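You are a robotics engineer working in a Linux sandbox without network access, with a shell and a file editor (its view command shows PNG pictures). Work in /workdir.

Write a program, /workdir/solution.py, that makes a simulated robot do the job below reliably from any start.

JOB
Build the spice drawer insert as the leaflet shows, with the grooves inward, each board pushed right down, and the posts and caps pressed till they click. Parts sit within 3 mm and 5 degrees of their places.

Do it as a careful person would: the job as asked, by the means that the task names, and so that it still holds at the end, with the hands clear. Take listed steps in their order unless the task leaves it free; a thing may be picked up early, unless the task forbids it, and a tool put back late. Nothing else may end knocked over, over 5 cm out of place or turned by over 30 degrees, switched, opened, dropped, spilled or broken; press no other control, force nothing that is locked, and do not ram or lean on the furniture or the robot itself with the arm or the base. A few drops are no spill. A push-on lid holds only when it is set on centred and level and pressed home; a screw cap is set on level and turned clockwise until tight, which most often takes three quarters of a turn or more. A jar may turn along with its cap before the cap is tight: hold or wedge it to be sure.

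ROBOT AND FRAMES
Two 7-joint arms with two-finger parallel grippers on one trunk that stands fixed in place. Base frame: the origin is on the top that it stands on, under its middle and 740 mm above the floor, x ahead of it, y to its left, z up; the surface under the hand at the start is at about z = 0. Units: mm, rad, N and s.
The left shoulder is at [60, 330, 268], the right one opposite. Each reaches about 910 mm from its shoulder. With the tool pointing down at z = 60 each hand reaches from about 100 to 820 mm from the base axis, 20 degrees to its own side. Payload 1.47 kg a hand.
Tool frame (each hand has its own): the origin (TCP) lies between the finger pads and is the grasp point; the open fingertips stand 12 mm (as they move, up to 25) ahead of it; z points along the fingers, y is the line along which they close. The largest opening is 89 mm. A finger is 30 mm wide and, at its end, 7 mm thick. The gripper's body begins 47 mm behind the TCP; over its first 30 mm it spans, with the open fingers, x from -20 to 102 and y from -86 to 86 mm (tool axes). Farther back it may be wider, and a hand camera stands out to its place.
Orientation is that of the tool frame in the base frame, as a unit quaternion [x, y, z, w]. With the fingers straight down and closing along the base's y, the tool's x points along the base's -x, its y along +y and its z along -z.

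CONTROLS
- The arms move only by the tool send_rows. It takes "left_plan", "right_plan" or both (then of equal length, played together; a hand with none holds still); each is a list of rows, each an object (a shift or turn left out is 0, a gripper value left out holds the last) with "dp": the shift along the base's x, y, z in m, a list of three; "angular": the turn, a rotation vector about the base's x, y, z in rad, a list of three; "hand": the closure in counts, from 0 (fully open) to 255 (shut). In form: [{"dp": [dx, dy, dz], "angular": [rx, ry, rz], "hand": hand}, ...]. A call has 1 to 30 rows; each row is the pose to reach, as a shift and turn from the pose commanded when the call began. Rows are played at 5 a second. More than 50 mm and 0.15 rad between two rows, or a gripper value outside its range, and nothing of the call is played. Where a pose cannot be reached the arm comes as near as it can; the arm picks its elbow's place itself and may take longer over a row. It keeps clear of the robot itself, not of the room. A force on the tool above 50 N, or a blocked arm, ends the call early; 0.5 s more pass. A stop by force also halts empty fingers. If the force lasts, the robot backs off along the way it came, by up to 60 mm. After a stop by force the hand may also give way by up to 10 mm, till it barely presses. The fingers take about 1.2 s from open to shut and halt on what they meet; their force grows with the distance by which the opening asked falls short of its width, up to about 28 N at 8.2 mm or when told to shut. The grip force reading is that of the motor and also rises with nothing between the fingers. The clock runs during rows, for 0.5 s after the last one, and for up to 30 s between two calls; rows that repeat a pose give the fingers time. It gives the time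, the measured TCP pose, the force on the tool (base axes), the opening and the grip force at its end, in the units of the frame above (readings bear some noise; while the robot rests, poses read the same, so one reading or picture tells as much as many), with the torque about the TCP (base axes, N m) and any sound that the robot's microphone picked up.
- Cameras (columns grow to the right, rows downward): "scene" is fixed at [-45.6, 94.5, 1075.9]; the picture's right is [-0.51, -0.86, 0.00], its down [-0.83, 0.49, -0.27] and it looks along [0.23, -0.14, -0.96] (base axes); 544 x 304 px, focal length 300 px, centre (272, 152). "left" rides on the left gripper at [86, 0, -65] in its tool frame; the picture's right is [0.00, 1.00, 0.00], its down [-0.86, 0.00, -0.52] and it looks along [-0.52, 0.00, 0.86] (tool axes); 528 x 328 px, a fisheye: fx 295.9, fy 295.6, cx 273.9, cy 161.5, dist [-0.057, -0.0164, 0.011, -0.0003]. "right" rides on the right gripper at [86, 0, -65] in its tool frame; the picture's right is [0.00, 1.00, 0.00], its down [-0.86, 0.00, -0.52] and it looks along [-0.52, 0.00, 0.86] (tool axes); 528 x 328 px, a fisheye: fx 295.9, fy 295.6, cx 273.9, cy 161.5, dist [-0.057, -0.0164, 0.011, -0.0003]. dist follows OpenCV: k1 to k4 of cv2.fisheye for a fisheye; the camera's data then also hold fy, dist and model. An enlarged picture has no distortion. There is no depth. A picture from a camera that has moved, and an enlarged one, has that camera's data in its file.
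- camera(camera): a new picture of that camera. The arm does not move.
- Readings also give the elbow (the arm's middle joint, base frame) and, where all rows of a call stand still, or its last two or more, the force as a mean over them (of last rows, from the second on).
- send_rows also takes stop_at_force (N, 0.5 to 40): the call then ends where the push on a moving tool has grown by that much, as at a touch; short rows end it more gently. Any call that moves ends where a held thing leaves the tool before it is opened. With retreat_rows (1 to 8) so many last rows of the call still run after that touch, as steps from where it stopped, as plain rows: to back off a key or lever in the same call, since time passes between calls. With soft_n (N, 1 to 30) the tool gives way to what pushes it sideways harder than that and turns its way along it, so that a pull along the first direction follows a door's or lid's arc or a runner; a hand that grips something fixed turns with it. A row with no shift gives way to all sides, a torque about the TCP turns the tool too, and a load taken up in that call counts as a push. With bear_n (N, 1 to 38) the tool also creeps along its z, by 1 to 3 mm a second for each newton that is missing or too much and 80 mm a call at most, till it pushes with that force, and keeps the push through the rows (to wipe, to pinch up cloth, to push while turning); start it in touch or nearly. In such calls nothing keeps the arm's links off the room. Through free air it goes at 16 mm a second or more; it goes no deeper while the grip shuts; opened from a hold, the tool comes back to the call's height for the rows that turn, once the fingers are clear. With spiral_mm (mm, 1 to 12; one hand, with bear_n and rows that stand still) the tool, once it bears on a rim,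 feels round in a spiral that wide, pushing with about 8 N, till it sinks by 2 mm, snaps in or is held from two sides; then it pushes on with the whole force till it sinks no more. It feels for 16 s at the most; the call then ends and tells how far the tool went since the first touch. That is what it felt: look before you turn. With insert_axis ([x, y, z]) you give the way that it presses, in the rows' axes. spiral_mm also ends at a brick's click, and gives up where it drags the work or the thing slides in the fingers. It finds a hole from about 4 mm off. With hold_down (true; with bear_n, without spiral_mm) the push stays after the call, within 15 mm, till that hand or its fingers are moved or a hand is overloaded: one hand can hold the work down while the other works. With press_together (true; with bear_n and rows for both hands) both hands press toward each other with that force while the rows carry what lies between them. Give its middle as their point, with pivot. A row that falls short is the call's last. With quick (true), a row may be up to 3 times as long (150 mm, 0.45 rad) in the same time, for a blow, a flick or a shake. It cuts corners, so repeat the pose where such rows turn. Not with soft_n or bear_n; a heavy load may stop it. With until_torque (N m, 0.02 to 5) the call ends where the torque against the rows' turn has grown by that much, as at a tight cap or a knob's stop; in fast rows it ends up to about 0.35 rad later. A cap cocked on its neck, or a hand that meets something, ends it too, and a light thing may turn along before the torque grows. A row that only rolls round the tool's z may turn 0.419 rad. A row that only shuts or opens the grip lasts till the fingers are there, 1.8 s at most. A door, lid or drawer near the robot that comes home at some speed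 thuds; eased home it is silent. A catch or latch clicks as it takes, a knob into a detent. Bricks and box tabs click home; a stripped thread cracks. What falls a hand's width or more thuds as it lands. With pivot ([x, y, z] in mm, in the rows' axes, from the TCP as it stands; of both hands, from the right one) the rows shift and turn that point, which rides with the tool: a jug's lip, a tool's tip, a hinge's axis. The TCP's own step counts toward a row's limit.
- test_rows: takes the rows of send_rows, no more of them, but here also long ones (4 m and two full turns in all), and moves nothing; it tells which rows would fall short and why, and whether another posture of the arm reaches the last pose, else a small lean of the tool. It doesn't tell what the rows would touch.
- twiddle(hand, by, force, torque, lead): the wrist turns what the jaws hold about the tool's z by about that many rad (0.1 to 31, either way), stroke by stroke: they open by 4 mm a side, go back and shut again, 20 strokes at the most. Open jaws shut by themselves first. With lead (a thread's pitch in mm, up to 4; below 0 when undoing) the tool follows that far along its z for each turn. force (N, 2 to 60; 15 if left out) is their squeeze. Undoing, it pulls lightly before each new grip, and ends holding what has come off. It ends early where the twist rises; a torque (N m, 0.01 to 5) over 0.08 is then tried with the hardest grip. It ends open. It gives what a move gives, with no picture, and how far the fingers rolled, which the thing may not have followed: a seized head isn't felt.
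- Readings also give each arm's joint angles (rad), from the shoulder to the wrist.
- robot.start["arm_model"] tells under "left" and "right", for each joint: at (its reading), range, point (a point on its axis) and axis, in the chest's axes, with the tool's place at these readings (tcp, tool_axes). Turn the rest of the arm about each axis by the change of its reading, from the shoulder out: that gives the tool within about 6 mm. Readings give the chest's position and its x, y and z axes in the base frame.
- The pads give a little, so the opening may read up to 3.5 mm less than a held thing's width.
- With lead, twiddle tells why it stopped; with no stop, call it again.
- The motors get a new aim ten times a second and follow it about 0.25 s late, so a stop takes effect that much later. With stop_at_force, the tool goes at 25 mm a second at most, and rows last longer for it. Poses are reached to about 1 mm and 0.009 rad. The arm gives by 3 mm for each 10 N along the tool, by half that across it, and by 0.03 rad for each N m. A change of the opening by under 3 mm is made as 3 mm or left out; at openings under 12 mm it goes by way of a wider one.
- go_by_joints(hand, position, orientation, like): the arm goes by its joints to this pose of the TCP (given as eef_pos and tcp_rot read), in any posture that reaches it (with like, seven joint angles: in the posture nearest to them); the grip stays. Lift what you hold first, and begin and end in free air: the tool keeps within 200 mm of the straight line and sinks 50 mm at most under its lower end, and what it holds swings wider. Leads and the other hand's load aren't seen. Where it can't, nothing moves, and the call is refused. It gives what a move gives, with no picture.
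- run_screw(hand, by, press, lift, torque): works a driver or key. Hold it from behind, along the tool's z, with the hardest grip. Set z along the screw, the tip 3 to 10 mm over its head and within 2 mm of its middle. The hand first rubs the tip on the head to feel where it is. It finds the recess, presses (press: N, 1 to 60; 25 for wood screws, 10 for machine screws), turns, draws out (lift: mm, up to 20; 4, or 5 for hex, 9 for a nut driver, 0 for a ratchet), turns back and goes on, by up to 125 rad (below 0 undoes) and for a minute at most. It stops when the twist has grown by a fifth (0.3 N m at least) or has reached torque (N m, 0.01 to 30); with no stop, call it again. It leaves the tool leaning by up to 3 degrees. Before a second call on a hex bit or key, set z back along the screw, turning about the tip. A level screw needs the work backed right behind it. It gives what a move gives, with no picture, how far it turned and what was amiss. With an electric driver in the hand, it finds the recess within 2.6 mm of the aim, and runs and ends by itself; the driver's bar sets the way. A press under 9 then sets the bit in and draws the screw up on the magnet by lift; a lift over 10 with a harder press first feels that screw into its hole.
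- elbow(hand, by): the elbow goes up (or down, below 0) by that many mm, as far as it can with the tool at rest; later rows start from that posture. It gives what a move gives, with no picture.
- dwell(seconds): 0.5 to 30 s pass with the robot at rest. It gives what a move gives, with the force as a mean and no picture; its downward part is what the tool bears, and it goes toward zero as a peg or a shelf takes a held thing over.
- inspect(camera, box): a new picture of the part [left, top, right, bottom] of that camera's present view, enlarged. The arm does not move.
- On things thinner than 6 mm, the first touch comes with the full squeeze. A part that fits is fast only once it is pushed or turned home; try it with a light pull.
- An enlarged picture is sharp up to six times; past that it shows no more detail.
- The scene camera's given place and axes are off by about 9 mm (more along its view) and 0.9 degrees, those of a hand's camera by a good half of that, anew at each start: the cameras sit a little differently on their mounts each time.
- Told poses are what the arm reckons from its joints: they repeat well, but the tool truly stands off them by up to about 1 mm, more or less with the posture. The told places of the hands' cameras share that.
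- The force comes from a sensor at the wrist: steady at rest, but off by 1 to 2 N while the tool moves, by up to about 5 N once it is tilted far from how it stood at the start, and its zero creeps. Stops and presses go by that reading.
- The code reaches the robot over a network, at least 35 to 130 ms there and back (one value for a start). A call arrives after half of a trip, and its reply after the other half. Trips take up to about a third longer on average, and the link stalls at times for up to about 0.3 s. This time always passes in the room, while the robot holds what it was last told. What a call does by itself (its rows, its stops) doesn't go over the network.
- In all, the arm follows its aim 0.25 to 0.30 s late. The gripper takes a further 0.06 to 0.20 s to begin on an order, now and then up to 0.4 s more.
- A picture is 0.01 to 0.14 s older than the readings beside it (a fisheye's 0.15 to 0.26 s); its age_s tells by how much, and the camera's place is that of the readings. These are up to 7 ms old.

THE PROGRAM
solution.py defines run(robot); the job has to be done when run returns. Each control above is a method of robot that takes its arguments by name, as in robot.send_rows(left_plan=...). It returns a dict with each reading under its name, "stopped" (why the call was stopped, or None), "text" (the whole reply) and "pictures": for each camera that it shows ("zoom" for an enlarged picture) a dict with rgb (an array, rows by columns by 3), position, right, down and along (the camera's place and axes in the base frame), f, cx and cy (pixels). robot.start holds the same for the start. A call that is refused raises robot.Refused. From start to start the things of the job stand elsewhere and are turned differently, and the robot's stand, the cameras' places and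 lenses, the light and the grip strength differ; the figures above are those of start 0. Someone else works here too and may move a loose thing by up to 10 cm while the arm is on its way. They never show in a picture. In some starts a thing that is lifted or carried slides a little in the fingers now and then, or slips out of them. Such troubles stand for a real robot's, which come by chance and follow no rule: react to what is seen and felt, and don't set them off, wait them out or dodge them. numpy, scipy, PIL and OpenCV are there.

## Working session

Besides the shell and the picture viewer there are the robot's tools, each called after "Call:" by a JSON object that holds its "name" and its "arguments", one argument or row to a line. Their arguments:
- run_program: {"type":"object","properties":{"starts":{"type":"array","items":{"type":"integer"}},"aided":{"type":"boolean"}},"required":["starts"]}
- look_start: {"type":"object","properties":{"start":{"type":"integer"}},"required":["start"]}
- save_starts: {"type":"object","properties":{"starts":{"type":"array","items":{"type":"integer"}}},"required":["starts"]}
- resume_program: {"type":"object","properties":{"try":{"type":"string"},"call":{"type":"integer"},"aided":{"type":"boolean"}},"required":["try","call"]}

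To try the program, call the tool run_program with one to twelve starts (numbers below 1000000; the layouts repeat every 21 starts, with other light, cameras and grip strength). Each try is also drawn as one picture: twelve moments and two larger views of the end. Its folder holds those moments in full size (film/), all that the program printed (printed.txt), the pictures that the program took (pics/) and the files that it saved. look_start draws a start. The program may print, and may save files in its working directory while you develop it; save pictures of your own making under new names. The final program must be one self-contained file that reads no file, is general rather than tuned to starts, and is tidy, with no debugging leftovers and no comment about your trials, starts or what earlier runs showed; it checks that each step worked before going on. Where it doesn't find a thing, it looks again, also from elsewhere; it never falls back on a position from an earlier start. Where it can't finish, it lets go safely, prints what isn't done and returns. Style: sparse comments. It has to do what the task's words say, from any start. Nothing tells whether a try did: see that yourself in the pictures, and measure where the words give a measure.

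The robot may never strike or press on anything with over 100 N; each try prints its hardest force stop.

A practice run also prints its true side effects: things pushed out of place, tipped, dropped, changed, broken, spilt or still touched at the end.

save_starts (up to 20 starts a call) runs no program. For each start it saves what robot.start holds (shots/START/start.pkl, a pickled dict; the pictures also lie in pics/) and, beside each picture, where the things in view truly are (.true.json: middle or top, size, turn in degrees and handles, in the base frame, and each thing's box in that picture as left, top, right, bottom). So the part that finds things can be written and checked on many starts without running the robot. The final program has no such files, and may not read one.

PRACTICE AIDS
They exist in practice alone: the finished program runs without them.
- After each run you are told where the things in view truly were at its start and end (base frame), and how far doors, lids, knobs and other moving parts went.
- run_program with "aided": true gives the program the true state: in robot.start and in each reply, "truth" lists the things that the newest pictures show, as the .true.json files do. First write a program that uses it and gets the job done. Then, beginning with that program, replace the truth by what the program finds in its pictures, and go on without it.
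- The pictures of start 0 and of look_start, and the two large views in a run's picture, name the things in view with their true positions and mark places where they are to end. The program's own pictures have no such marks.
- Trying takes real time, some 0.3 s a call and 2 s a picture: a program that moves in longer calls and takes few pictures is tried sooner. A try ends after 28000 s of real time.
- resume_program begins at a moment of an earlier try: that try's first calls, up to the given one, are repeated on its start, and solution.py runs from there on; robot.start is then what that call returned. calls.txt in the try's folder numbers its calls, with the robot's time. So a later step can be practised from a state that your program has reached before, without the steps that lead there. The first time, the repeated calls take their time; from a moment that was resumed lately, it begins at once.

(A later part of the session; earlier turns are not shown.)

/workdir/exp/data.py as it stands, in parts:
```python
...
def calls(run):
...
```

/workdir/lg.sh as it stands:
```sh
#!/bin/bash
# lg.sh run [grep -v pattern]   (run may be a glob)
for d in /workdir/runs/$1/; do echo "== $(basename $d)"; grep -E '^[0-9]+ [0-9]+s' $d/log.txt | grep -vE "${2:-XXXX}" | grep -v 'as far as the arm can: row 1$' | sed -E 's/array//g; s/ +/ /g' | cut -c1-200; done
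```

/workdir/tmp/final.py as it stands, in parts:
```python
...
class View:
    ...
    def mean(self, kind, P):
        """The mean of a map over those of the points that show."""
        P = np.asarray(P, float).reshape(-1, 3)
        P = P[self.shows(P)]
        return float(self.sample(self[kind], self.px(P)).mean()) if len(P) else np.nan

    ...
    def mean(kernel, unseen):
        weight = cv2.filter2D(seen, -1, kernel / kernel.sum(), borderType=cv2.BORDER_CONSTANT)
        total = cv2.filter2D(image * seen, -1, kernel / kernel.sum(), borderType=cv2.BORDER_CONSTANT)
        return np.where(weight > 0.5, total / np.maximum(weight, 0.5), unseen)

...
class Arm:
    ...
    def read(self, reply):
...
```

```bash
cd /workdir && sed -n 500,985p tmp/final.py | head -c 29500
```

```text
SOCKETS = np.array([(135, 95), (-135, 95), (-135, -95), (135, -95)], float)
BASE_TOP = 12.0
BASE_BODY = [box((-150, -110, -BASE_TOP), (150, 110, 0)), box((-128, -88, -1), (128, 88, 0))]

BASE_EDGES = Outline('bright').loop(rect(150, 110), 0, 5, trim=2).loop(rect(128, 88), 0.3, 5, -1, trim=2)
for corner in SOCKETS:
    BASE_EDGES.loop(rect(6.4, 6.4, *corner), 0, 2.2, -1, trim=2)

Grasp = collections.namedtuple('Grasp', 'cost pose width opening slack', defaults=[0])


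def spot_base(view, walled=False):
    kind, z, a, b = ('wood', BASE_TOP + 55, 139, 99) if walled else ('pale', BASE_TOP, 150, 110)
    found = scan(view, kind, (-60, 700, -560, 200), 5.0, z, [rect(a, b)], [rect(a + 19, b + 19)], range(0, 180, 3), 100)
    return at_height(found[0][1], BASE_TOP) if found and found[0][0] > 0.45 else None


def pinch(point, yaw, lean):
    """The tool pose that has the middle of the pads at the point."""
    R = wrist(yaw, lean)
    return frame(point - 12 * R[:, 2], R)


def tips_at(point, yaw, lean):
    """The tool pose that has the lowest part of the shut fingertips at the point."""
    return frame(point, wrist(yaw, lean)) @ frame((14 * np.sign(lean), 0, -TIP))


def low_pinch(x, yaw, lean, tip=TIP):
    """The tool pose that takes a low thing at x with the pads' ends, just clear of what it lies on."""
    R = wrist(yaw, lean)
    T = frame((x, 0, 0) - R @ (-9 * np.clip(lean / 30, -1, 1), 0, tip - 7), R)
    return moved(T, dz=1.5 - apply(T, (-16 * np.sign(lean), 0, tip))[2])


def tip_pinch(z, yaw, lean, x, depth):
    """The tool pose that has a point at the height z between the pads, at x across them and a depth behind their ends."""
    return frame((0, 0, z), wrist(yaw, lean)) @ frame((-x, 0, depth - TIP))


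class Thing:
    def __init__(self, kind, pose, doubt=0):
        self.kind, self.pose, self.doubt = kind, pose, doubt

    def boxes(self, T=np.eye(4)):
        return posed(T @ self.pose, self.kind.body)


def summit(kind):
    """The middle of the top of a part, in its own frame."""
    P = skin(kind.body, 3)
    return P[P[:, 2] > P[:, 2].max() - 1].mean(0)


class Board:
    """A kind of board. Its frame lies in the middle of the top edge, with x along it and y out of the grooved face."""
    hands = dict(left=4, right=0)

    def __init__(self, name, length, thick, height, holds, grooves=(), slots=(), slotted=1):
        self.name, self.length, self.width, self.height = name, length, thick, height
        self.grooves, self.slots, self.slotted = grooves, slots, slotted
        a, b = length / 2, thick / 2
        self.body = [box((-a, -b, -height), (a, b, 0))]
        self.rest = frame((0, 0, height))
        self.turns = [flat(0, 0, yaw) for yaw in ((0,) if grooves else (0, 180))]
        self.grasps = [Grasp(cost + abs(lean) / 5, flat(0, 0, yaw) @ pinch((-x, 0, -10), 0, lean), thick, thick + 16)
                       for cost, x in holds for lean in (0, 15, -15, 30) for yaw in ((0, 180) if grooves else (0,))]
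        self.map = 'bright' if grooves else 'timber'
        self.plain = Outline(self.map).loop(rect(a, b), 0, 4, trim=1, skip=(1, 3)).loop(rect(a, b), 0, 0.5, trim=1, skip=(0, 2))
        self.edges = Outline(self.map)
        ends = [-a] + [x + s * 4.2 for x in slots for s in (-1, 1) if slotted > 0] + [a]
        for x0, x1 in zip(ends[::2], ends[1::2]):
            top = rect((x1 - x0) / 2, b, (x0 + x1) / 2)
            self.edges.loop(top, 0, 0.6, trim=1, skip=(0, 2)).loop(top, 0, 2.5, trim=1, skip=(1, 2, 3) if grooves else (1, 3))
        if grooves:
            ends = [-a] + [x + s * 4.2 for x in grooves for s in (-1, 1)] + [a]
            for x0, x1 in zip(ends[::2], ends[1::2]):
                self.edges.line((x0, b, 0), (x1, b, 0), (0, -1, 0), 2.5, 1)
            for x in grooves:
                self.edges.loop(rect(4.2, 1.5, x, b - 1.5), 0, 0.4, -1, trim=0.7, skip=(2,))
        self.sparse = Outline(self.map).loop(rect(a, b), 0, 8, trim=8, skip=(1, 3))
        for x in grooves:
            self.sparse.loop(rect(4.2, 1.5, x, b - 1.5), 0, 1, -1, trim=0.5, skip=(0, 2))
        self.held = copy.copy(self.edges)
        self.held.kind = 'colour'

    def steps(self, view, T, shifts, margin):
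        """How much the top's colour changes at either end, for each shift along the board; nan where an end is hidden."""
        x = np.add.outer(shifts, np.outer((1, -1), self.length / 2 + np.array([-6 - margin, -3 - margin, -margin, margin, 14, 18])))
        P = apply(T, x[..., None] * (1, 0, 0))
        colours = view.sample(view['colour'], view.px(P))
        steps = norm(colours[:, :, 3:] - np.median(colours[:, :, :3], 2, keepdims=True)).min(2)
        return np.where(view.shows(P, 3).all(2), steps, np.nan)

    def spot(self, view, strip):
        """The pose of a board whose top is that strip, or None."""
        line = grid((-70, 70, 0, 1), 4.0, 0.0)
        if (view.mean('redness', apply(strip, line)) < 0.37) != bool(self.grooves):
            return None
        shifts = np.arange(60 - self.length / 2, self.length / 2 - 60)
        steps = gaussian_filter1d(np.nan_to_num(self.steps(view, strip, shifts, 2.0).min(1)), 1.5)
        return self.measure(view, strip @ frame((shifts[steps.argmax()], 0, 0)), 0.83) if steps.max() > 0.1 else None

    def measure(self, view, T, least=0.6):
        """The pose of the upright board, turned so that its grooves fit, or None."""
        T, rough = fit([view], self.plain if self.grooves else self.edges, T, LEVEL, (4, 2, 1.2))
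        if self.grooves:
            notches = 0.0
            for x, s in itertools.product(self.grooves, (1, -1)):
                notch = grid((x - 1.5, x + 1.6, s * 2.7 - 0.5, s * 2.7 + 0.6), 0.5, 0.0)
                before, at, after = (view.mean('bright', apply(T, notch + (dx, 0, 0))) for dx in (-9, 0, 9))
                notches += s * np.nan_to_num(before + after - 2 * at)
            if abs(notches) < 0.5:
                return None
            T = T @ flat(0, 0, 0 if notches > 0 else 180)
        T, share = fit([view], self.edges, T, LEVEL, (2.5, 1.5, 1))
        steps = self.steps(view, T, [0], 3.5)
        return T if max(share, rough - 0.1) > least and (steps > 0.12).any() and not (steps < 0.12).any() else None

    def in_hand(self, view, pose):
        """Where the view shows a held board in the tool's frame; it has to lie flat between the pads."""
        found = [(0.55, pose)]
        for aside in (0, 0.9, -0.9):
            T = view.tool @ pose @ flat(0, aside)
            for free, reaches in ((LEVEL, (1.2, 0.8)), ((0,), (3, 1.5)), (LEVEL, (0.8, 0.5))):
                T, share = fit([view], self.held, T, free, reaches)
            T = inv(view.tool) @ T
            if abs(T[:3, 3] @ T[:3, 1]) < 1.4 and norm(T[::2, 1][:2]) < 0.012:
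                found.append((share, T))
        return max(found, key=lambda f: f[0])[1]


LONG_SIDE = Board('long side', 256, 8, 55, ((0, 0), (2, 25), (2, -40)), grooves=(-67.5, 0, 67.5))
SHORT_SIDE = Board('short side', 176, 8, 55, ((0, 12), (2, 35), (3, -20)), grooves=(-31.7, 31.7))
LONG_DIVIDER = Board('long divider', 266, 5, 50, ((0, 0), (2, 25)), slots=(-67.5, 0, 67.5))
SHORT_DIVIDER = Board('short divider', 186, 5, 50, ((0, 8), (2, 0)), slots=(-31.7, 31.7), slotted=-1)
BOARDS = LONG_SIDE, SHORT_SIDE, LONG_DIVIDER, SHORT_DIVIDER


def spot_strips(view, known):
    """Frames on long narrow strips of wood at the height of a board's top, other than the known boxes."""
    P = grid(view.area, 2.0, 52.0)
    image = view.sample(view['timber'], view.px(P))
    image = cv2.morphologyEx(cv2.GaussianBlur(image, (0, 0), 0.7), cv2.MORPH_TOPHAT, np.ones((7, 7)))
    free = cv2.erode((view.shows(P) & ~hidden(view.eye, P, known, 2)).astype(np.uint8), np.ones((5, 5)))
    image = np.sqrt(image) * free * view.sample(view['wood'], view.px(P))
    size, peaks, strips = int(norm(image.shape)), [], []
    for yaw in range(180):
        M = cv2.getRotationMatrix2D((image.shape[1] / 2, image.shape[0] / 2), yaw, 1)
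        M[:, 2] += (size - np.array(image.shape[::-1])) / 2
        scores, back = cv2.blur(cv2.warpAffine(image, M, (size, size)), (81, 3)), cv2.invertAffineTransform(M)
        peaks += [(scores[v, u], yaw, *(P[0, 0, :2] + 2 * back @ (u, v, 1))) for v, u in enumerate(scores.argmax(1)) if scores[v, u] > 0.2]
    for _, yaw, x, y in sorted(peaks, reverse=True):
        if len(strips) < 12 and not any(within(T, (x, y, 0), 130, 14) for T in strips):
            strips.append(flat(x, y, yaw, 52))
    return strips


def spot_boards(view, base, known, kinds):
    """The upright boards of those kinds that the view shows."""
    found = []
    for strip, kind in itertools.product(spot_strips(view, known) if kinds else (), kinds):
        z = kind.height + base[2, 3] * within(base, strip[:3, 3], 150, 110)
        T = kind.spot(view, moved(strip, *((strip[:3, 3] - view.eye) * (z - 52) / (52 - view.eye[2]))))
        if T is not None:
            found.append(Thing(kind, T))
    return found


class Small:
    """A post or a cap in one of its attitudes. Its frame lies under its middle, on what it rests on."""
    hands, rest = dict(left=3, right=0), np.eye(4)

    def spot(self, view, area, floor=0.0, count=6, res=2.0, yaws=None):
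        found = scan(view, self.map, area, res, floor + self.top, self.cores, self.rims, yaws or self.yaws, self.apart, count)
        return [(score, at_height(T, floor)) for score, T in found if score > self.least]

    def corners(self, T, grow):
        return apply(T, skin([(B, half + grow) for B, half in self.body], 100))


class Standing(Small):
    """A post on its tenon."""
    name, map, width, top, apart, least = 'post', 'metal', 22, 67, 25, 0.45
    body = [box((-11, -11, 11), (11, 11, 67)), box((-6, -6, 0), (6, 6, 11)), box((-4, -4, 67), (4, 4, 75))]
    cores = [rect(4, 4)] + [rect(2.5, 2.5, x, y) for x in (8, -8) for y in (8, -8)]
    rims = [rect(2, 13, x, 0) for x in (16, -16)] + [rect(13, 2, 0, y) for y in (16, -16)]
    yaws, rim, give = range(0, 90, 10), 11, 8
    turns = [flat(0, 0, yaw) for yaw in range(0, 360, 90)]
    grasps = [Grasp(abs(lean) / 12, pinch((0, 0, 50), 0, lean), 22, 38) for lean in (0, 15, -15, 30, -30, 45)]
    edges = Outline('steel')
    for x, y in rect(7.85, 7.85):
        edges.loop(rect(2.9, 2.9, x, y), 67, 0.5, trim=1)

    def measure(self, view, T):
        T, _ = fit([view], self.edges, T, LEVEL, (2.5, 1.5, 1), posed(T, self.body[2:]))
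        Q, share = fit([view], self.edges, T, (0, 1, 2, 5), (1, 1), posed(T, self.body[2:]))
        return None if share < 0.6 else Q if near(T, Q, 4, 3) else T


class Lying(Small):
    """A post on its side, with x toward its stud."""
    name, map, width, top, apart, least = 'post', 'metal', 22, 20, 30, 0.6
    body = [box((-26, -11, 0), (29, 11, 22)), box((-37, -6, 5), (37, 6, 17))]
    cores = [rect(14, 10, x) for x in (-14, 14)]
    rims = [rect(30, 3, 0, y) for y in (22, -22)] + [rect(3, 14, x, 0) for x in (47, -47)]
    yaws = range(0, 180, 10)
    turns, hands = [np.eye(4)], dict(left=0.5, right=0)
    upright = frame((11, 0, 37), rot('y', -90))
    grasps = [Grasp(cost + extra, low_pinch(12, yaw, lean), 22, opening) for extra, opening in ((0, 42), (2, 32))
              for cost, yaw, lean in ((0, 180, -30), (1, 180, -22), (3, 180, -14), (1, 0, 52), (2, 0, 60), (2, 0, 45))]
    grasps += [Grasp(abs(lean) / 12 + extra, low_pinch(0, yaw, lean), 22, opening) for extra, opening in ((1, 42), (3, 32))
               for yaw, lean in ((0, 0), (180, 0), (0, 25), (180, 25), (180, 50), (180, 60), (0, -15), (0, -30))]
    grasps += [Grasp(6 + abs(lean) / 12, low_pinch(0, yaw, lean, tip_reach(75)), 75, 87)
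               for yaw in (90, -90) for lean in (0, 15, -15, 30, -30, -36, 45, 55, 62)]
    edges = Outline('steel').loop(rect(5.5, 5.6, -31.5), 16.8, 0.5, trim=1, skip=(1,))
    for y in (7.85, -7.85):
        edges.loop(rect(27.4, 2.9, 1.5, y), 22, 0.5, trim=1, skip=(0, 2))
        edges.line((-25, np.sign(y) * 10.75, 22), (28, np.sign(y) * 10.75, 22), (0, -np.sign(y), 0), 2.5)

    def spot(self, view, *args):
        tenon = grid((-36, -29.9, -5, 5.1), 1.0, 14.0)
        return [(score, max((T, T @ flat(0, 0, 180)), key=lambda Q: np.nan_to_num(view.mean('steel', apply(Q, tenon)))))
                for score, T in super().spot(view, *args)]

    def measure(self, view, T):
        rails = [box((-24.5, -9, 0), (27.5, 9, 20))]
        fits = [fit([view], self.edges, Q, LEVEL, (4, 2.5, 1.5, 0.8, 0.6), posed(Q, rails)) for Q in (T, T @ flat(0, 0, 180))]
        (_, worse), (T, share) = sorted(fits, key=lambda f: f[1])
        return T if share > max(0.6, worse + 0.08) else None


class Cap(Small):
    """A cap the right way up."""
    name, map, width, top, apart, least = 'cap', 'black', 27, 12, 25, 0.5
    body = [box((-13, -13, 0), (13, 13, 15))]
    cores, rims, yaws, rim, give = [disc(11)], [disc(22)], (0,), 8, 2
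    turns = [flat(0, 0, yaw) for yaw in range(0, 360, 15)]
    grasps = [Grasp(abs(lean) / 12 + extra + abs(x) / 3, low_pinch(x, 0, lean), 27, opening) for extra, opening in ((0, 43), (2, 35))
              for x, lean in ((0, 0), (0, 15), (0, -15), (0, 30), (0, -30), (0, 45), (10, 0), (-10, 0))]
    shape = np.concatenate([np.c_[disc(r, 48), np.full(48, z)] for r, z in ((13.5, 0), (13.5, 12), (10.5, 15))])

    def rate(self, view, T, free=(0, 1)):
        """How well the view shows the cap's outline near that pose, and where."""
        for reaches in ((4, 2.5), (1.5, 1.2)):
            T, share = fit([view], silhouette('shade', self.shape, apply(inv(T), view.eye)), T, free, reaches)
        return share, T

    @staticmethod
    def identify(view, T):
        """The cap that the view shows about there, whichever way up it is, or None."""
        share, Q = UPTURNED.rate(view, T)
        rings = [apply(Q, [(x, y, 15) for r in radii for x, y in disc(r)]) for radii in ((2, 3, 4), (7, 8, 9))]
        hole, face = (np.percentile(view.sample(view['bright'], view.px(P)), 15) for P in rings)
        found = [(share, Q, UPTURNED) if hole < 0.6 * face else (*CAP.rate(view, Q), CAP)]
        if found[0][0] < 0.75:
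            found += [(*ON_EDGE.rate(view, T @ flat(0, 0, yaw), LEVEL), ON_EDGE) for yaw in range(0, 360, 20)]
        share, T, kind = max(found, key=lambda f: f[0] - 0.1 * (f[2] is ON_EDGE))
        return Thing(kind, T) if share > 0.6 else None


class Upturned(Cap):
    """A cap with its hole up. A quarter turn, which is as much as a hand can make at the table, sets it on its edge."""
    shape = Cap.shape * (1, 1, -1) + (0, 0, 15)
    grasps = [Grasp(0, tip_pinch(7.5, 0, 60, -9, 0.2), 27, 41), Grasp(2, tip_pinch(7.5, 180, -30, -0.5, -2), 27, 41)]
    tipped = frame((0, 0, 13.5), rot('y', -90)) @ frame((0, 0, -7.5))


class OnEdge(Cap):
    """A cap on its edge, with x toward its top. Tipped well past its balance, it settles the right way up."""
    body = [box((-8, -13, 0), (8, 13, 27))]
    shape = (Cap.shape - (0, 0, 7.5)) @ rot('y', 90).T + (0, 0, 13.5)
    turns = [np.eye(4)]
    grasps = [Grasp(cost, tip_pinch(13.5, yaw, lean, 0, 4), 27, 41)
              for cost, yaw, lean in ((0, 0, 32), (1, 0, 45), (0, 180, -25), (1, 180, -12), (2, 180, 0))]
    tipped = frame((0, 0, 13.7), rot('y', -60)) @ frame((0, 0, -13.5))


STANDING, LYING, CAP, UPTURNED, ON_EDGE = Standing(), Lying(), Cap(), Upturned(), OnEdge()
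RIGHTED = {UPTURNED: ON_EDGE, ON_EDGE: CAP}


# ---------------------------------------------------------------- boards that have fallen

def box_edges(half, counts):
    """Points along a box's edges, the edges' directions, and the signs of the two faces that meet there."""
    rows = []
    for (axis, count), s, t in itertools.product(enumerate(counts), (1, -1), (1, -1)):
        along, signs = np.eye(3)[axis], np.insert((s, t), axis, 0)
        rows += [((signs + along * ((2 * k + 1) / count - 1)) * half, along, signs) for k in range(count)]
    return np.array(rows).transpose(1, 0, 2)


class Traces:
    """The edges in a view that belong to none of the known boxes, as vectors at twice the angle of their normals."""

    def __init__(self, view, known):
        self.view, self.known = view, known + view.blockers
        P = np.concatenate([apply(T, box_edges(half, (1.5 * half).astype(int))[0]) for T, half in self.known])
        uv = view.px(P[~hidden(view.eye, P, self.known, -1)])
        self.free = np.ones(view.rgb.shape[:2], np.float32)
        self.free[tuple(uv[view.inside(uv)].round().astype(int).T[::-1])] = 0
        self.free = cv2.erode(self.free, np.ones((4, 4)))
        self.tones = np.log(view['colour'] + 0.04) @ np.array([[0.3, 0.5, 0.2], [1.5, -1.5, 0], [0, 1.5, -1.5]]).T
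        dy, dx = np.gradient(cv2.GaussianBlur(self.tones, (0, 0), 0.5), axis=(0, 1))
        strength = np.hypot(norm(dx), norm(dy)) + 1e-6
        ridge = self.free * (strength / cv2.dilate(strength, np.ones((3, 3)))) ** 6 / (strength ** 2 + 0.045 ** 2)
        edges = np.dstack([ridge * (dx * dx - dy * dy).sum(2), ridge * 2 * (dx * dy).sum(2), self.free]).astype(np.float32)
        self.maps = {sharp: cv2.GaussianBlur(edges, (0, 0), blur) * np.float32((gain, gain, 1))
                     for sharp, blur, gain in ((True, 0.7, 2), (False, 2, 4))}

    def support(self, P, along, sharp=False):
        """How well edges at the points that run that way fit, and how much each point counts."""
        uv = self.view.px(P)
        t = self.view.px(P + along) - uv
        u, v = np.moveaxis(t / (norm(t)[..., None] + 1e-9), -1, 0)
        a, b, free = np.moveaxis(self.view.sample(self.maps[sharp], uv), -1, 0)
        shown = self.view.inside(uv, 3)
        return shown * np.clip(a * (v * v - u * u) - 2 * b * u * v, -0.5, 1), shown * (0.4 + 0.6 * free)

    def segments(self):
        """Long straight edges of wood, as the pairs of points where their ends' rays meet the table."""
        view, found = self.view, []
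        P = grid(around(frame(view.eye - view.cam[:3, 2] * view.eye[2] / min(view.cam[2, 2], -0.5)), 250), 1.0, 0.0)
        uv = view.px(P)
        wanted = cv2.dilate(view.sample(view['wood'], uv), np.ones((7, 7))) * view.sample(self.free, uv) * view.inside(uv, 4)
        tones = view.sample(self.tones, uv)
        for tone in (60 * tones[..., 0] + 170, 100 * tones[..., 2] + 90):
            lines = cv2.createLineSegmentDetector(scale=0.6).detect(np.clip(tone, 0, 255).astype(np.uint8))[0]
            for a, b in np.reshape([] if lines is None else lines, (-1, 2, 2)):
                u, v = np.linspace(a, b, 12).clip(0, min(P.shape[:2]) - 1).astype(int).T
                if norm(b - a) > 40 and wanted[v, u].mean() > 0.55:
                    found.append(P[0, 0] + np.c_[[a, b], (0, 0)])
        return found


def spot_edges(traces, relief):
    """Straight edges in space that the views agree on and that stand clear of the relief, the best first."""
    heights, share, found = np.arange(2, 125, 5.0), np.linspace(0.05, 0.95, 8)[:, None], []
    for trace in traces:
        eye = trace.view.eye
        for ends in trace.segments():
            a, b = (end + np.outer(heights / eye[2], eye - end) for end in ends)
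            i, j = np.nonzero(np.abs(np.subtract.outer(heights, heights)) < 0.5 * norm(ends[1] - ends[0]))
            step = (b[j] - a[i])[:, None]
            P = a[i, None] + share * step
            fits, weights = sum(np.array(other.support(P, step / 100)).sum(2) * (other is not trace) for other in traces)
            scores = fits / (weights + 6)
            k = scores.argmax()
            if scores[k] > 0.3 and (relief.depths(P[k], 2) < 0).mean() > 0.4:
                found.append((scores[k] * norm(step[k, 0]) ** 0.5, a[i[k]], b[j[k]]))
    edges = []
    for _, a, b in sorted(found, key=lambda f: -f[0]):
        if not any(norm(np.cross([a - c, b - c], d - c)).max() < 4 * norm(d - c) for c, d in edges):
            edges.append((a, b))
    return edges


def lengthwise(middle, x):
    """The frame that has its x that way and its y level."""
    x = x / norm(x)
    y = np.cross((0, 0, 1), x) / norm(x[:2])
    return frame(middle, np.c_[x, y, np.cross(x, y)])


class Slab:
    """The shape of a board about its middle, by which it is found in any attitude."""

    def __init__(self, board):
        self.board, self.half = board, board.body[0][1]
        self.P, self.along, self.signs = box_edges(self.half, (10, 0, 4))
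        self.face = grid((-0.9, 0.91, -0.7, 0.71), 0.45, 0.0)[..., (0, 2, 1)].reshape(-1, 3) * self.half

    def rate(self, traces, poses, sharp=False):
        """How well the views show the board at each of the poses; all but the first only count as near that one."""
        R, p = np.swapaxes(poses[:, :3, :3], 1, 2), poses[:, None, :3, 3]
        P, along, face = self.P @ R + p, self.along @ R, self.face @ R + p
        total, weight = np.zeros((2, *P.shape[:2]))
        for trace in traces:
            view, (fits, counts) = trace.view, trace.support(P, along, sharp)
            shown = (((view.eye - p) @ poses[:, :3, :3] - self.P) * self.signs).max(2) > 0
            if sharp:
                shown &= ~hidden(view.eye, P[0], trace.known, -2)
            uv = view.px(face)
            bare = (view.sample(view['table'], uv) * view.inside(uv)).mean(1, keepdims=True)
            total, weight = total + shown * (fits - 2 * bare * counts), weight + shown * counts
        rims = [self.signs[:, axis] == s for axis in (2, 0) for s in (1, -1)]
        return np.dot((0.3, 0.3, 0.2, 0.2), [total[:, k].sum(1) / (weight[:, k].sum(1) + k.sum() / 3) for k in rims])

    def refine(self, traces, T, spread=(3, 3, 3, 100, 25, 25)):
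        """The best rating near the pose, and where it is."""
        random = np.random.default_rng(0)
        for k in range(10):
            line = lengthwise(T[:3, 3], T[:3, 0])
            steps = random.normal(size=(100, 6)) * spread * 0.75 ** k * (np.arange(100) > 0)[:, None]
            scores = self.rate(traces, np.array([line @ twist(v) for v in steps]) @ inv(line) @ T, k > 2)
            T = line @ twist(steps[scores.argsort()[-5:]].mean(0)) @ inv(line) @ T
        return self.rate(traces, T[None], True)[0], T

    def guess(self, traces, a, b):
        """The best rating and pose of the board with one of its long edges on the line from a to b."""
        line, play = lengthwise((a + b) / 2, b - a), max(self.half[0] - norm(b - a) / 2, 0) + 8
        poses = np.array([line @ frame(R=rot('x', roll)) @ frame(self.half * (0, side, -1)) for roll in range(-135, 136, 9) for side in (1, -1)])
        poses = np.concatenate([frame(line[:3, 0] * shift) @ poses for shift in np.arange(-play, play + 1, 4)])
        traces = sorted(traces, key=lambda trace: norm(trace.view.px(line[:3, 3]) - trace.view.c))[:7]
        scores = self.rate(traces, poses) - (poses[:, 2, 3] - np.abs(poses[:, 2, :3]) @ self.half < -5)
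        return scores.max(), poses[scores.argmax()], traces

    def slots(self, traces, T):
        """How well the views that face the board show its slots."""
        P, total = np.array([(x + dx, 0, self.board.slotted * z) for x in self.board.slots for dx in (3, -3) for z in (7, 12, 17, 22)]), 0
        for trace in traces:
            eye = apply(inv(T), trace.view.eye)
            fits = trace.support(apply(T, P + (0, np.sign(eye[1]) * self.half[1], 0)), T[:3, 2])[0]
            total += fits.clip(0).sum() * ramp(abs(eye[1]) / norm(eye), 0.25, 0.5)
        return total

    def spot(self, traces, edges):
        """The rating and the pose of the board that shows best on any of the edges."""
        guesses = sorted((self.guess(traces, *edge) for edge in edges[:16]), key=lambda guess: -guess[0])
        found = [(*self.refine(close, T), close) for _, T, close in guesses[:5]]
        found = [(rating, T, close) for rating, T, close in found if inside(apply(T, 0.8 * self.face), close[0].known).mean() < 0.2]
        if not found:
            return 0, None
        _, T, close = max(found, key=lambda f: f[0])
        rating, T = self.refine(close, T, (2, 1.5, 1.5, 50, 12, 12))
        T = max((T, T @ frame(R=rot('x', 180))), key=lambda Q: 3 * Q[2, 2] + (self.slots(traces, Q) if self.board.slots else 0))
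        return rating, T @ inv(self.board.body[0][0])


class Fallen:
    """A board that lies astray: steep, and then taken by its faces, or flat, and then taken by its long edges.

    Its frame lies under the middle of the board as the jaws will set it straight, with x along it.
    """
    hands, turns, rest = dict(left=0, right=1), [np.eye(4)], frame((0, 0, 8))

    def __init__(self, board, T):
        self.board, self.name, self.width = board, board.name, board.width
        middle, half = board.body[0]
        line = lengthwise(apply(T, middle[:3, 3]), T[:3, 0])
        tilted = inv(line) @ T @ middle
        roll = np.degrees(np.arctan2(tilted[2, 1], tilted[1, 1]))
        quarters, reach = round(roll / 90), np.abs(tilted[2, :3]) @ half
        self.flat, self.square = quarters % 2 == 1, abs(wrap(roll, 90)) < 8
        self.inverted = abs(quarters) == 2 and bool(board.slots)
        under = frame((0, 0, reach if self.flat else board.height - reach))
        self.pose, self.body = line @ inv(under), [(under @ tilted, half)]
        quarters *= self.flat or self.inverted
        self.straight = frame((0, 0, half[1 if self.flat else 2]), rot('x', 90 * quarters)) @ inv(middle)

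    def grasps(self):
        _, y, z = skin(self.body, 2).T
        depths = ((0, -5), (1, 0.5)) if self.flat else ((0, z.max() - 26), (2, z.max() - 17), (5, z.max() - 11))
        grasps = []
        for (cost, tips), x, yaw, lean, room in itertools.product(depths, np.linspace(-1, 1, 9), (0, 180), (0, 15, -15, 30), (16, 9)):
            span = y[z > tips]
            width = np.ptp(span)
            tool = moved(low_pinch(x * (self.board.length / 2 - 14), yaw, lean, tip_reach(width)), 0, span.min() + width / 2, tips - 1.5)
            grasps.append(Grasp(cost + abs(x) + abs(lean) / 6 + 16 / room, tool, width, width + room, max(width - self.width - 1, 0)))
        return grasps

    def measure(self, view, T, known):
        slab, traces, middle = Slab(self.board), [Traces(view, known)], T @ self.body[0][0]
        before, (rating, Q) = slab.rate(traces, middle[None], True)[0], slab.refine(traces, middle, (2, 3, 0, 0, 0, 15))
        return None if max(before, rating) < 0.12 else Q @ inv(self.body[0][0]) if rating > before + 0.05 else T


def astray(board, T):
    kind = Fallen(board, T)
    return Thing(kind, kind.pose)


def resting(kind, T):
    """What a part is once it has been set down in that pose."""
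    if not isinstance(kind, Fallen):
        return Thing(kind, T)
    T = T @ inv(kind.rest) @ kind.straight
    return astray(kind.board, T) if kind.flat or kind.inverted else Thing(kind.board, T, doubt=-5)


# ---------------------------------------------------------------- arms

class Arm:
    """One arm: keeps track of the commanded pose and turns paths into rows."""
```

```bash
cd /workdir && (python -m pyflakes tmp/final.py 2>&1 || true) | head; python - <<'E'
import ast,collections,re
src=open('tmp/final.py').read(); t=ast.parse(src)
# names defined but never used, locals assigned but never read
used=collections.Counter(n.id for n in ast.walk(t) if isinstance(n,ast.Name) and isinstance(n.ctx,ast.Load))
used+=collections.Counter(n.attr for n in ast.walk(t) if isinstance(n,ast.Attribute) and isinstance(n.ctx,ast.Load))
for n in ast.walk(t):
    if isinstance(n,(ast.FunctionDef,ast.ClassDef)) and not used[n.name] and not n.name.startswith('__'): print('unused def',n.name,n.lineno)
for n in t.body:
    if isinstance(n,ast.Assign):
        for m in ast.walk(n):
            if isinstance(m,ast.Name) and isinstance(m.ctx,ast.Store) and not used[m.id]: print('unused global',m.id)
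for f in ast.walk(t):
    if isinstance(f,ast.FunctionDef):
        st={m.id for m in ast.walk(f) if isinstance(m,ast.Name) and isinstance(m.ctx,ast.Store)}|{a.arg for a in f.args.args}
        ld={m.id for m in ast.walk(f) if isinstance(m,ast.Name) and isinstance(m.ctx,ast.Load)}
        for v in st-ld-{'_','self','cls'}: print('unused local',f.name,v,f.lineno)
at={n.attr for n in ast.walk(t) if isinstance(n,ast.Attribute) and isinstance(n.ctx,ast.Store)}
print([a for a in at if not used[a]])
print(max(map(len,src.split('\n'))), sum(len(l)>140 for l in src.split('\n')))
print([l for l in src.split('\n') if 'print(' in l or 'open(' in l or '#' in l and not l.startswith('# ---')])
E
```

```text
python3.13: No module named pyflakes
[]
146 3
["                print('setback:', why)", "        print('not fitted: ' + ', '.join(f'{n} x {name}' for name, n in left.items()) if left else 'the insert is built')", "        print('gave up:', why)"]
```

```bash
cd /workdir && ls runs/072_start21 | grep -v '^ck_' ; ls runs/072_start21/film | head -30; cat tmp/z1.py | head -40; tail -5 runs/072_start21/printed.txt | cut -c1-300; ls runs/062_start79 | grep -v '^ck_'; ls runs/062_start79/pics | tail -4
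```

```text
calls.pkl
calls.txt
data.pkl
film
film.png
log.txt
pics
printed.txt
solution.py
00_0s.png
01_41s.png
02_95s.png
03_148s.png
04_209s.png
05_288s.png
06_465s.png
07_641s.png
08_788s.png
09_920s.png
10_1136s.png
11_1319s.png
import re,glob,numpy as np
for d in sorted(glob.glob('runs/049*')+glob.glob('runs/062*')):
    L=open(d+'/log.txt').read().split('\n')
    z=[float(re.findall(r'\[([^\]]*)\]',l)[0].split()[2]) for l in L if ' cal right' in l][-1]
    step=None; last={}; homes=[]
    for l in L:
        w=l.split()
        if len(w)>3 and w[2]=='STEP': step=int(w[3])
        if len(w)>3 and w[2]=='lower' and step is not None: last[step]=float(w[3])
        if len(w)>3 and w[2]=='home': homes.append(l)
    b=[last[k] for k in range(4,13) if k in last]
    print(d[5:],z,'boards',np.round(np.median(b),1),np.round(np.median(b)+z-12,1),'posts',[last.get(k) for k in range(4)],'caps',[last.get(k) for k in range(13,17)],len(homes))
setback: the fingers did not close on a post
setback: a post slipped out of the fingers
the insert is built
calls.pkl
calls.txt
data.pkl
film
film.png
log.txt
pics
printed.txt
solution.py
965_right.json
965_right.png
969_right.json
969_right.png
```

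```bash
cd /workdir && python - <<'E'
import pickle
f=open('runs/062_start60/calls.pkl','rb'); last=None
while True:
    try: n,kw,r=pickle.load(f)
    except EOFError: break
    if isinstance(r,dict) and r.get('truth'): last=r['truth']
for t in last: print({k:v for k,v in t.items() if k!='box'})
E
```

```text
{'name': 'insert base', 'centre': [321.0, -193.0, 6.0], 'size': [300.0, 220.0, 12.0], 'yaw': -102.0, 'tilt': 0, 'foot_top_z': [0.0, 12.0]}
{'name': 'long side', 'centre': [415.0, -212.0, 40.0], 'size': [256.0, 8.0, 55.0], 'yaw': -102.0, 'tilt': 0, 'foot_top_z': [12.0, 67.0]}
{'name': 'short side', 'centre': [349.0, -61.0, 40.0], 'size': [176.0, 8.0, 55.0], 'yaw': -12.0, 'tilt': 0, 'foot_top_z': [12.0, 67.0]}
{'name': 'long divider', 'centre': [352.0, -199.0, 37.0], 'size': [266.0, 5.0, 50.0], 'yaw': 78.0, 'tilt': 0, 'foot_top_z': [12.0, 62.0]}
{'name': 'long side', 'centre': [228.0, -173.0, 40.0], 'size': [256.0, 8.0, 55.0], 'yaw': 78.0, 'tilt': 0, 'foot_top_z': [12.0, 67.0]}
{'name': 'short side', 'centre': [294.0, -326.0, 40.0], 'size': [176.0, 8.0, 55.0], 'yaw': 168.0, 'tilt': 0, 'foot_top_z': [12.0, 67.0]}
{'name': 'long divider', 'centre': [289.0, -186.0, 37.0], 'size': [266.0, 5.0, 50.0], 'yaw': -102.0, 'tilt': 0, 'foot_top_z': [12.0, 62.0]}
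{'name': 'short divider', 'centre': [307.0, -259.0, 37.0], 'size': [186.0, 5.0, 50.0], 'yaw': -11.0, 'tilt': 0, 'foot_top_z': [12.0, 62.0]}
{'name': 'short divider', 'centre': [320.0, -193.0, 37.0], 'size': [186.0, 5.0, 50.0], 'yaw': -12.0, 'tilt': 0, 'foot_top_z': [12.0, 62.0]}
{'name': 'short divider', 'centre': [334.0, -126.0, 37.0], 'size': [186.0, 5.0, 50.0], 'yaw': -12.0, 'tilt': 0, 'foot_top_z': [12.0, 62.0]}
{'name': 'corner post', 'centre': [386.0, -345.0, 39.0], 'size': [22.0, 22.0, 75.0], 'yaw': -102.0, 'tilt': 0, 'foot_top_z': [1.0, 76.0]}
{'name': 'post cap', 'centre': [256.0, -41.0, 76.0], 'size': [27.0, 27.0, 15.0], 'yaw': -160.0, 'tilt': 0, 'foot_top_z': [68.0, 83.0]}
{'name': 'corner post', 'centre': [442.0, -81.0, 39.0], 'size': [22.0, 22.0, 75.0], 'yaw': -12.0, 'tilt': 0, 'foot_top_z': [1.0, 76.0]}
{'name': 'post cap', 'centre': [386.0, -345.0, 76.0], 'size': [27.0, 27.0, 15.0], 'yaw': 3.0, 'tilt': 0, 'foot_top_z': [68.0, 83.0]}
{'name': 'corner post', 'centre': [201.0, -305.0, 39.0], 'size': [22.0, 22.0, 75.0], 'yaw': 78.0, 'tilt': 0, 'foot_top_z': [1.0, 76.0]}
{'name': 'post cap', 'centre': [442.0, -81.0, 76.0], 'size': [27.0, 27.0, 15.0], 'yaw': -178.0, 'tilt': 0, 'foot_top_z': [68.0, 83.0]}
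```

```bash
cd /workdir && cat > tmp/dev.py <<'E'
import numpy as np,pickle,glob,sys,re
NOM={'P':[(x,y) for x in(135,-135) for y in (95,-95)],'LS':[(0,95),(0,-95)],'SS':[(135,0),(-135,0)],'LD':[(0,31.7),(0,-31.7)],'SD':[(0,0),(67.5,0),(-67.5,0)],'B':[(0,0)]}
def R(a): return np.array([[np.cos(a),-np.sin(a)],[np.sin(a),np.cos(a)]])
def dev(yaw,items):
    c=np.array(items[0][1:],float); a=np.radians(yaw)
    def nom(k,p): q=(np.array(p)-c)@R(a); return min(NOM[k],key=lambda n:np.hypot(*(q-n)))
    ref=[(nom(k,p),p) for k,*p in items if k in 'BP']
    N,P=np.array([r[0] for r in ref],float),np.array([r[1] for r in ref],float)
    n,p=N-N.mean(0),P-P.mean(0); a=np.arctan2((n[:,0]*p[:,1]-n[:,1]*p[:,0]).sum(),(n*p).sum()); c=P.mean(0)-R(a)@N.mean(0)
    return [(k,(np.array(p)-c)@R(a)-nom(k,p)) for k,*p in items if k not in 'BP']
def report(all_):
    for k in ('LS','SS','LD','SD'):
        d=np.array([v for kk,v in all_ if kk==k]); r=np.hypot(*d.T)
        print(k,len(d),'rms x,y',np.sqrt((d**2).mean(0)).round(2),'max',np.abs(d).max(0).round(1),'r max',np.sort(r)[-4:].round(1))
CODE={'insert base':'B','long side':'LS','short side':'SS','long divider':'LD','short divider':'SD','corner post':'P','post cap':'P'}
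if __name__=='__main__':
    all_=[]
    for l in open(sys.argv[1]):
        w=l.split()
        if w: all_+=dev(float(w[0]),[(w[i],float(w[i+1]),float(w[i+2])) for i in range(1,len(w),3)])
    report(all_)
E
cat > tmp/end072.txt <<'E'
-93 B 327 -199 LS 422 -203 SS 332 -64 LD 358 -200 LS 232 -194 SS 320 -334 LD 295 -197 SD 323 -266 SD 326 -199 SD 329 -130 P 428 -68 P 238 -60 P 416 -338
-101 B 323 -195 LS 416 -214 SS 349 -62 LD 354 -201 LS 230 -176 SS 296 -327 LD 291 -188 SD 310 -261 SD 322 -194 SD 335 -128 P 389 -346 P 256 -44 P 443 -81 P 203 -308
165 B 321 -177 LS 295 -269 SS 190 -142 LD 329 -146 LS 345 -85 SS 451 -211 LD 312 -207 SD 320 -177 SD 255 -160 SD 386 -193 P 426 -304 P 166 -234 P 476 -120 P 215 -50
-86 B 302 -189 LS 397 -182 SS 292 -55 LD 333 -187 LS 207 -196 SS 311 -324 LD 270 -191 SD 306 -257 SD 301 -189 SD 296 -122 P 387 -48 P 217 -331 P 407 -317 P 197 -62
-91 B 311 -182 LS 406 -183 SS 311 -47 LD 342 -182 LS 215 -181 SS 309 -318 LD 278 -182 SD 309 -250 SD 310 -182 SD 310 -114 P 214 -316 P 407 -48 P 217 -46
-77 B 319 -190 LS 412 -168 SS 289 -58 LD 349 -182 LS 225 -210 SS 348 -322 LD 287 -196 SD 333 -256 SD 318 -189 SD 304 -123 P 441 -301 P 197 -78 P 255 -342 P 382 -37
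-85 B 293 -192 LS 387 -184 SS 281 -58 LD 324 -189 LS 198 -200 SS 303 -327 LD 260 -195 SD 297 -259 SD 292 -192 SD 286 -124 P 377 -50 P 187 -65 P 398 -319 P 209 -335
-101 B 321 -194 LS 415 -213 SS 347 -62 LD 352 -200 LS 228 -175 SS 295 -327 LD 289 -188 SD 308 -260 SD 320 -194 SD 334 -128 P 388 -345 P 255 -43 P 441 -81 P 202 -308
164 B 319 -178 LS 293 -270 SS 189 -142 LD 327 -147 LS 344 -86 SS 449 -215 LD 310 -209 SD 319 -178 SD 254 -159 SD 384 -197 P 474 -123 P 423 -306 P 163 -233 P 214 -50
-86 B 301 -189 LS 396 -183 SS 293 -54 LD 333 -187 LS 206 -196 SS 310 -324 LD 269 -191 SD 305 -257 SD 300 -189 SD 296 -121 P 388 -48 P 215 -329 P 405 -318 P 198 -60
-92 B 326 -196 LS 421 -200 SS 332 -61 LD 294 -194 LS 231 -192 SS 320 -331 LD 358 -197 SD 323 -264 SD 325 -196 SD 328 -128 P 427 -65 P 237 -57 P 226 -327 P 416 -335
-80 B 374 -180 LS 467 -163 SS 350 -47 LD 405 -174 LS 280 -197 SS 397 -314 LD 342 -186 SD 373 -180 SD 362 -114 SD 385 -247 P 444 -31 P 490 -297 P 303 -330 P 257 -64
E
python tmp/dev.py tmp/end072.txt
```

```text
LS 24 rms x,y [0.55 0.43] max [1.3 1. ] r max [1.1 1.2 1.2 1.4]
SS 24 rms x,y [0.4  0.63] max [1.  1.1] r max [1.  1.1 1.1 1.2]
LD 24 rms x,y [0.47 0.63] max [0.9 1.3] r max [1.  1.1 1.2 1.3]
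SD 36 rms x,y [0.52 0.93] max [1.5 1.5] r max [1.5 1.5 1.7 1.8]
```

```bash
cd /workdir && grep -l "arm was blocked" runs/0[4-7]*/log.txt | while read f; do echo $f; grep -B2 "STOP.*arm was blocked" $f | cut -c1-190; done 2>/dev/null | head -70; cat tmp/q1.py; python tmp/q1.py 072_start80 215 222
```

```text
runs/041_start17/log.txt
221 283s STEP 2 post
232 286s plan left post 4 [2.5 2.4 0.5] [224. 295.] [110.  60.   0.] [-175.  -30.    0.]
234 290s STOP stopped in row 12 (left hand): the arm was blocked (arm near the robot's body); the commanded pose is now the measured one
runs/041_start25/log.txt
602 740s loose [('capC', 4), ('long dividerB', 2), ('long sideB', 2), ('postL', 1), ('short dividerB', 3), ('short sideB', 2)]
602 740s STEP 3 post
621 764s STOP stopped in row 14 (left hand): the arm was blocked (arm near the robot's body); the commanded pose is now the measured one
--
874 1040s loose [('capC', 4), ('long dividerB', 2), ('long sideB', 2), ('postL', 1), ('short dividerB', 3), ('short sideB', 2)]
874 1040s STEP 3 post
893 1068s STOP stopped in row 14 (left hand): the arm was blocked (arm near the robot's body); the commanded pose is now the measured one
runs/043_start31/log.txt
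1122 1296s loose [('capC', 4), ('long dividerB', 2), ('long sideB', 2), ('postL', 1), ('short dividerB', 3), ('short sideB', 2)]
1122 1296s STEP 3 post
1163 1346s STOP stopped in row 14 (right hand): the arm was blocked (arm near the robot's body); the commanded pose is now the measured one
--
1219 1410s loose [('capC', 4), ('long dividerB', 2), ('long sideB', 2), ('postL', 1), ('short dividerB', 3), ('short sideB', 2)]
1219 1410s STEP 3 post
1262 1456s STOP stopped in row 14 (right hand): the arm was blocked (arm near the robot's body); the commanded pose is now the measured one
runs/043_start38/log.txt
253 348s STEP 2 post
264 352s plan left post 4 [2.5 2.4 0.5] [224. 295.] [110.  60.   0.] [-176.  -30.    0.]
266 356s STOP stopped in row 12 (left hand): the arm was blocked (arm near the robot's body); the commanded pose is now the measured one
runs/062_start59/log.txt
258 350s STEP 2 post
274 353s plan left post 7 [ 1.5 10.2  0.5] [225. 292.] [110.  52.   0.] [-176.  -38.    0.]
276 358s STOP stopped in row 12 (left hand): the arm was blocked (arm near the robot's body); the commanded pose is now the measured one
runs/065_start66/log.txt
100 141s grip post 22 21.8 [-0.26 -0.17 -0.13] [0.  0.1 1.1]
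112 155s lower 19.1 [1.4 2.7 2.9] [ 0.02  0.32 -0.35] False
116 160s STOP stopped in row 7 (right hand): the arm was blocked (arm near the robot's body); the commanded pose is now the measured one
runs/072_start41/log.txt
410 481s     left hand out of reach, approached as far as the arm can: row 5 (row 5: the arm would meet the other arm; short by 4.0 mm and 0.0 rad)
416 483s     left hand out of reach, approached as far as the arm can: row 1 (row 1: the arm would meet the other arm; short by 13.0 mm and 0.0 rad)
417 485s STOP stopped (right hand): the arm was blocked (upper arm on the other arm); the commanded pose is now the measured one
runs/072_start80/log.txt
210 290s STEP 2 post
217 295s plan left post 3 [2.5 3.9 0.5] [224. 296.] [110.  60.   0.] [-176.  -30.    0.]
219 298s STOP stopped in row 12 (left hand): the arm was blocked (arm near the robot's body); the commanded pose is now the measured one
exec(open('/workdir/exp/data.py').read())
cs=calls(glob.glob('runs/'+sys.argv[1])[0])
for n in range(int(sys.argv[2]),int(sys.argv[3])+1):
    c=cs[n]
    if c[0] in('test_rows',): continue
    r=c[2]
    if not isinstance(r,dict): print(n,c[0],r); continue
    for a in ('left','right'):
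        if a+'_plan' in c[1] or c[1].get('hand')==a or c[1].get('camera')==a:
            p=c[1].get(a+'_plan')
            T=frame(r[a+'_eef_pos'],Rotation.from_quat(r[a+'_tcp_rot']).as_matrix())
            print(n,c[0],a,len(p) if p else '',p[-1].get('hand','') if p else '',{k:v for k,v in c[1].items() if 'plan' not in k and k not in('camera','hand','box','like','orientation')},r[a+'_eef_pos'],np.round(wrist_angles(T)),'F',r[a+'_ft_force'],'T',r[a+'_wrist_torque'],'w',r[a+'_grip_width'],(r.get('stopped') or '')[:70],[l for l in r['text'].split('\n') if 'heard' in l])
219 send_rows left 14 0 {} [231.8, 307.3, 186.7] [111.  57.  -0.] F [-2.0, 1.5, -2.7] T [-0.45, -0.29, 0.18] w 88.4 stopped in row 12 (left hand): the arm was blocked (arm near the robot []
220 send_rows left 1 0 {} [231.9, 308.0, 186.6] [111.  57.  -0.] F [-2.0, 1.4, -2.7] T [-0.44, -0.3, 0.18] w 88.4  []
221 send_rows left 7  {} [232.0, 308.2, 277.6] [111.  57.  -0.] F [-1.8, 1.4, -2.6] T [-0.43, -0.27, 0.14] w 88.4  []
```

```bash
cd /workdir && grep -h "STOP" runs/04[1-9]*/log.txt runs/06[25]*/log.txt runs/072*/log.txt | sed -E 's/^[0-9]+ [0-9]+s STOP stopped( in row [0-9]+)?//; s/; the commanded.*//' | sort | uniq -c; echo; ./lg.sh 072_start41 'track|align|press|rub ' | sed -n '/^3[5-9][0-9] /,/^47[0-9] /p' | cut -c1-170; python tmp/q1.py 072_start41 398 425
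```

```text
      6  (left hand): the arm was blocked (arm near the robot's body)
      1  (left hand): the force on the tool passed its limit at 50 N (the readings are from after the stop)
     18  (left hand): the held thing left the tool
      3  (right hand): the arm was blocked (arm near the robot's body)
      1  (right hand): the arm was blocked (upper arm on the other arm)
      2  (right hand): the force on the tool passed its limit at 50 N (the readings are from after the stop)
      1  (right hand): the force on the tool passed its limit at 51 N (the readings are from after the stop)
      1  (right hand): the force on the tool passed its limit at 59 N (the readings are from after the stop)
      1  (right hand): the force on the tool passed its limit at 65 N (the readings are from after the stop)
      1  (right hand): the force on the tool passed its limit at 66 N (the readings are from after the stop)
     64  (right hand): the held thing left the tool

365 410s plan left post 14 [10.2 4.1 20. ] [ 67. 201.] [-22. 45. 0.] [123. 45. -0.]
371 422s examine post 1 (([-1.49, 0.68, 0. ]), 0.4)
377 429s grip post 75 74.9 [-0.12 -0.08 0.27] [ 0.1 -0.2 0.9]
382 439s lower 18.7 [-0.2 -0.1 0.3] [ 0.07 -0.04 0.03] False
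389 450s plan left post 0 [1.5 0.9 1.1] [ 293. -194.] [ 33. -22. 0.] [153. 68. -0.]
394 456s examine post 1 (([-1.78, -0.06, 0. ]), 0.2)
401 464s grip post 22 22.0 [-0.13 -0.39 0.02] [ 0.2 -0.5 0.8]
408 479s lower 20.8 [-0.2 -0.9 0.7] [0.07 0.06 0.03] False
410 481s left hand out of reach, approached as far as the arm can: row 5 (row 5: the arm would meet the other arm; short by 4.0 mm and 0.0 rad)
416 483s left hand out of reach, approached as far as the arm can: row 1 (row 1: the arm would meet the other arm; short by 13.0 mm and 0.0 rad)
417 485s STOP stopped (right hand): the arm was blocked (upper arm on the other arm); the commanded pose is now the measured one
417 485s the left wrist leant on something, up to 30 N
423 485s plan right post 0 [0. 0.6 0. ] [ 309. -272.] [153. -0. -0.] [-177. -0. -0.]
425 488s the right upper arm leant on something, up to 8 N
428 489s examine post 0 None
428 489s SETBACK a post is not where it was
463 532s base [-0.73 -0.1 0. ] 0.1 [0.99, 0.99, 0.43]
463 532s loose [('capC', 4), ('long dividerB', 2), ('long sideB', 2), ('postL', 1), ('short dividerB', 3), ('short sideB', 2)]
463 532s STEP 3 post
465 532s plan right post 0 [1. 0.9 0.1] [ 314. -244.] [-80. 52. 0.] [-146. -38. -0.]
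470 551s examine post 1 (([-0.01, 0.58, 0. ]), 177.2)
398 send_rows left 5  {} [291.1, -193.8, 103.2] [ 34. -22.   0.] F [0.0, -0.7, 0.1] T [0.1, 0.02, 0.0] w 42.6  []
399 send_rows left 1  {} [291.2, -194.4, 84.8] [ 34. -22.  -0.] F [0.2, -0.8, 0.4] T [0.11, 0.04, 0.0] w 42.6  []
400 send_rows left 9  {'stop_at_force': 6} [291.1, -193.8, 42.2] [ 34. -22.  -0.] F [0.1, -0.6, 0.5] T [0.08, 0.05, 0.0] w 42.6  []
401 send_rows left 1 255 {} [291.1, -193.8, 42.4] [ 34. -22.  -0.] F [0.2, -0.5, 0.8] T [0.08, 0.06, 0.0] w 22.0  []
402 send_rows left 4  {} [291.0, -193.2, 72.9] [ 34. -22.  -0.] F [0.0, -0.1, -0.1] T [0.02, 0.02, -0.02] w 22.0  []
405 send_rows left 18  {} [291.0, -227.8, 92.8] [94. 23. -0.] F [-0.2, -0.4, -0.2] T [0.1, -0.03, 0.0] w 22.0  []
406 send_rows left 18  {} [291.4, -263.1, 106.7] [153.  68.  -0.] F [0.1, -0.7, -0.2] T [0.07, 0.03, 0.02] w 22.0  []
407 elbow left   {'by': 300} [291.5, -262.7, 106.3] [153.  68.   0.] F [0.1, -0.9, -0.1] T [0.08, 0.05, 0.04] w 22.0  []
408 send_rows left 14  {'stop_at_force': 2.5} [291.2, -263.4, 64.1] [153.  68.   0.] F [-0.2, -0.9, 0.7] T [0.07, 0.06, 0.03] w 22.0 stopped in row 11 (left hand): the force on the tool changed by as muc []
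409 send_rows left 1 164 {} [291.2, -263.4, 64.1] [153.  68.   0.] F [0.0, -0.8, 0.5] T [0.08, 0.05, 0.04] w 31.9  []
410 send_rows left 5  {} [291.0, -263.0, 129.6] [153.  68.   0.] F [0.2, -0.6, 0.2] T [0.05, 0.02, 0.01] w 31.9  []
416 send_rows left 17  {} [291.0, -263.1, 129.5] [153.  68.   0.] F [0.2, -0.8, 0.1] T [0.06, 0.01, 0.02] w 31.9  []
417 go_by_joints left   {'position': [330.0, 330.0, 360.0]} [326.6, -271.0, 108.4] [137.  56.  -8.] F [0.3, -1.6, 3.3] T [-0.02, -0.02, 0.04] w 31.9 stopped (right hand): the arm was blocked (upper arm on the other arm) []
425 send_rows right 12 0 {} [312.3, -279.7, 153.2] [153.  -1.  -3.] F [4.7, -31.2, 20.6] T [1.76, 0.47, 0.01] w 88.9  []
```

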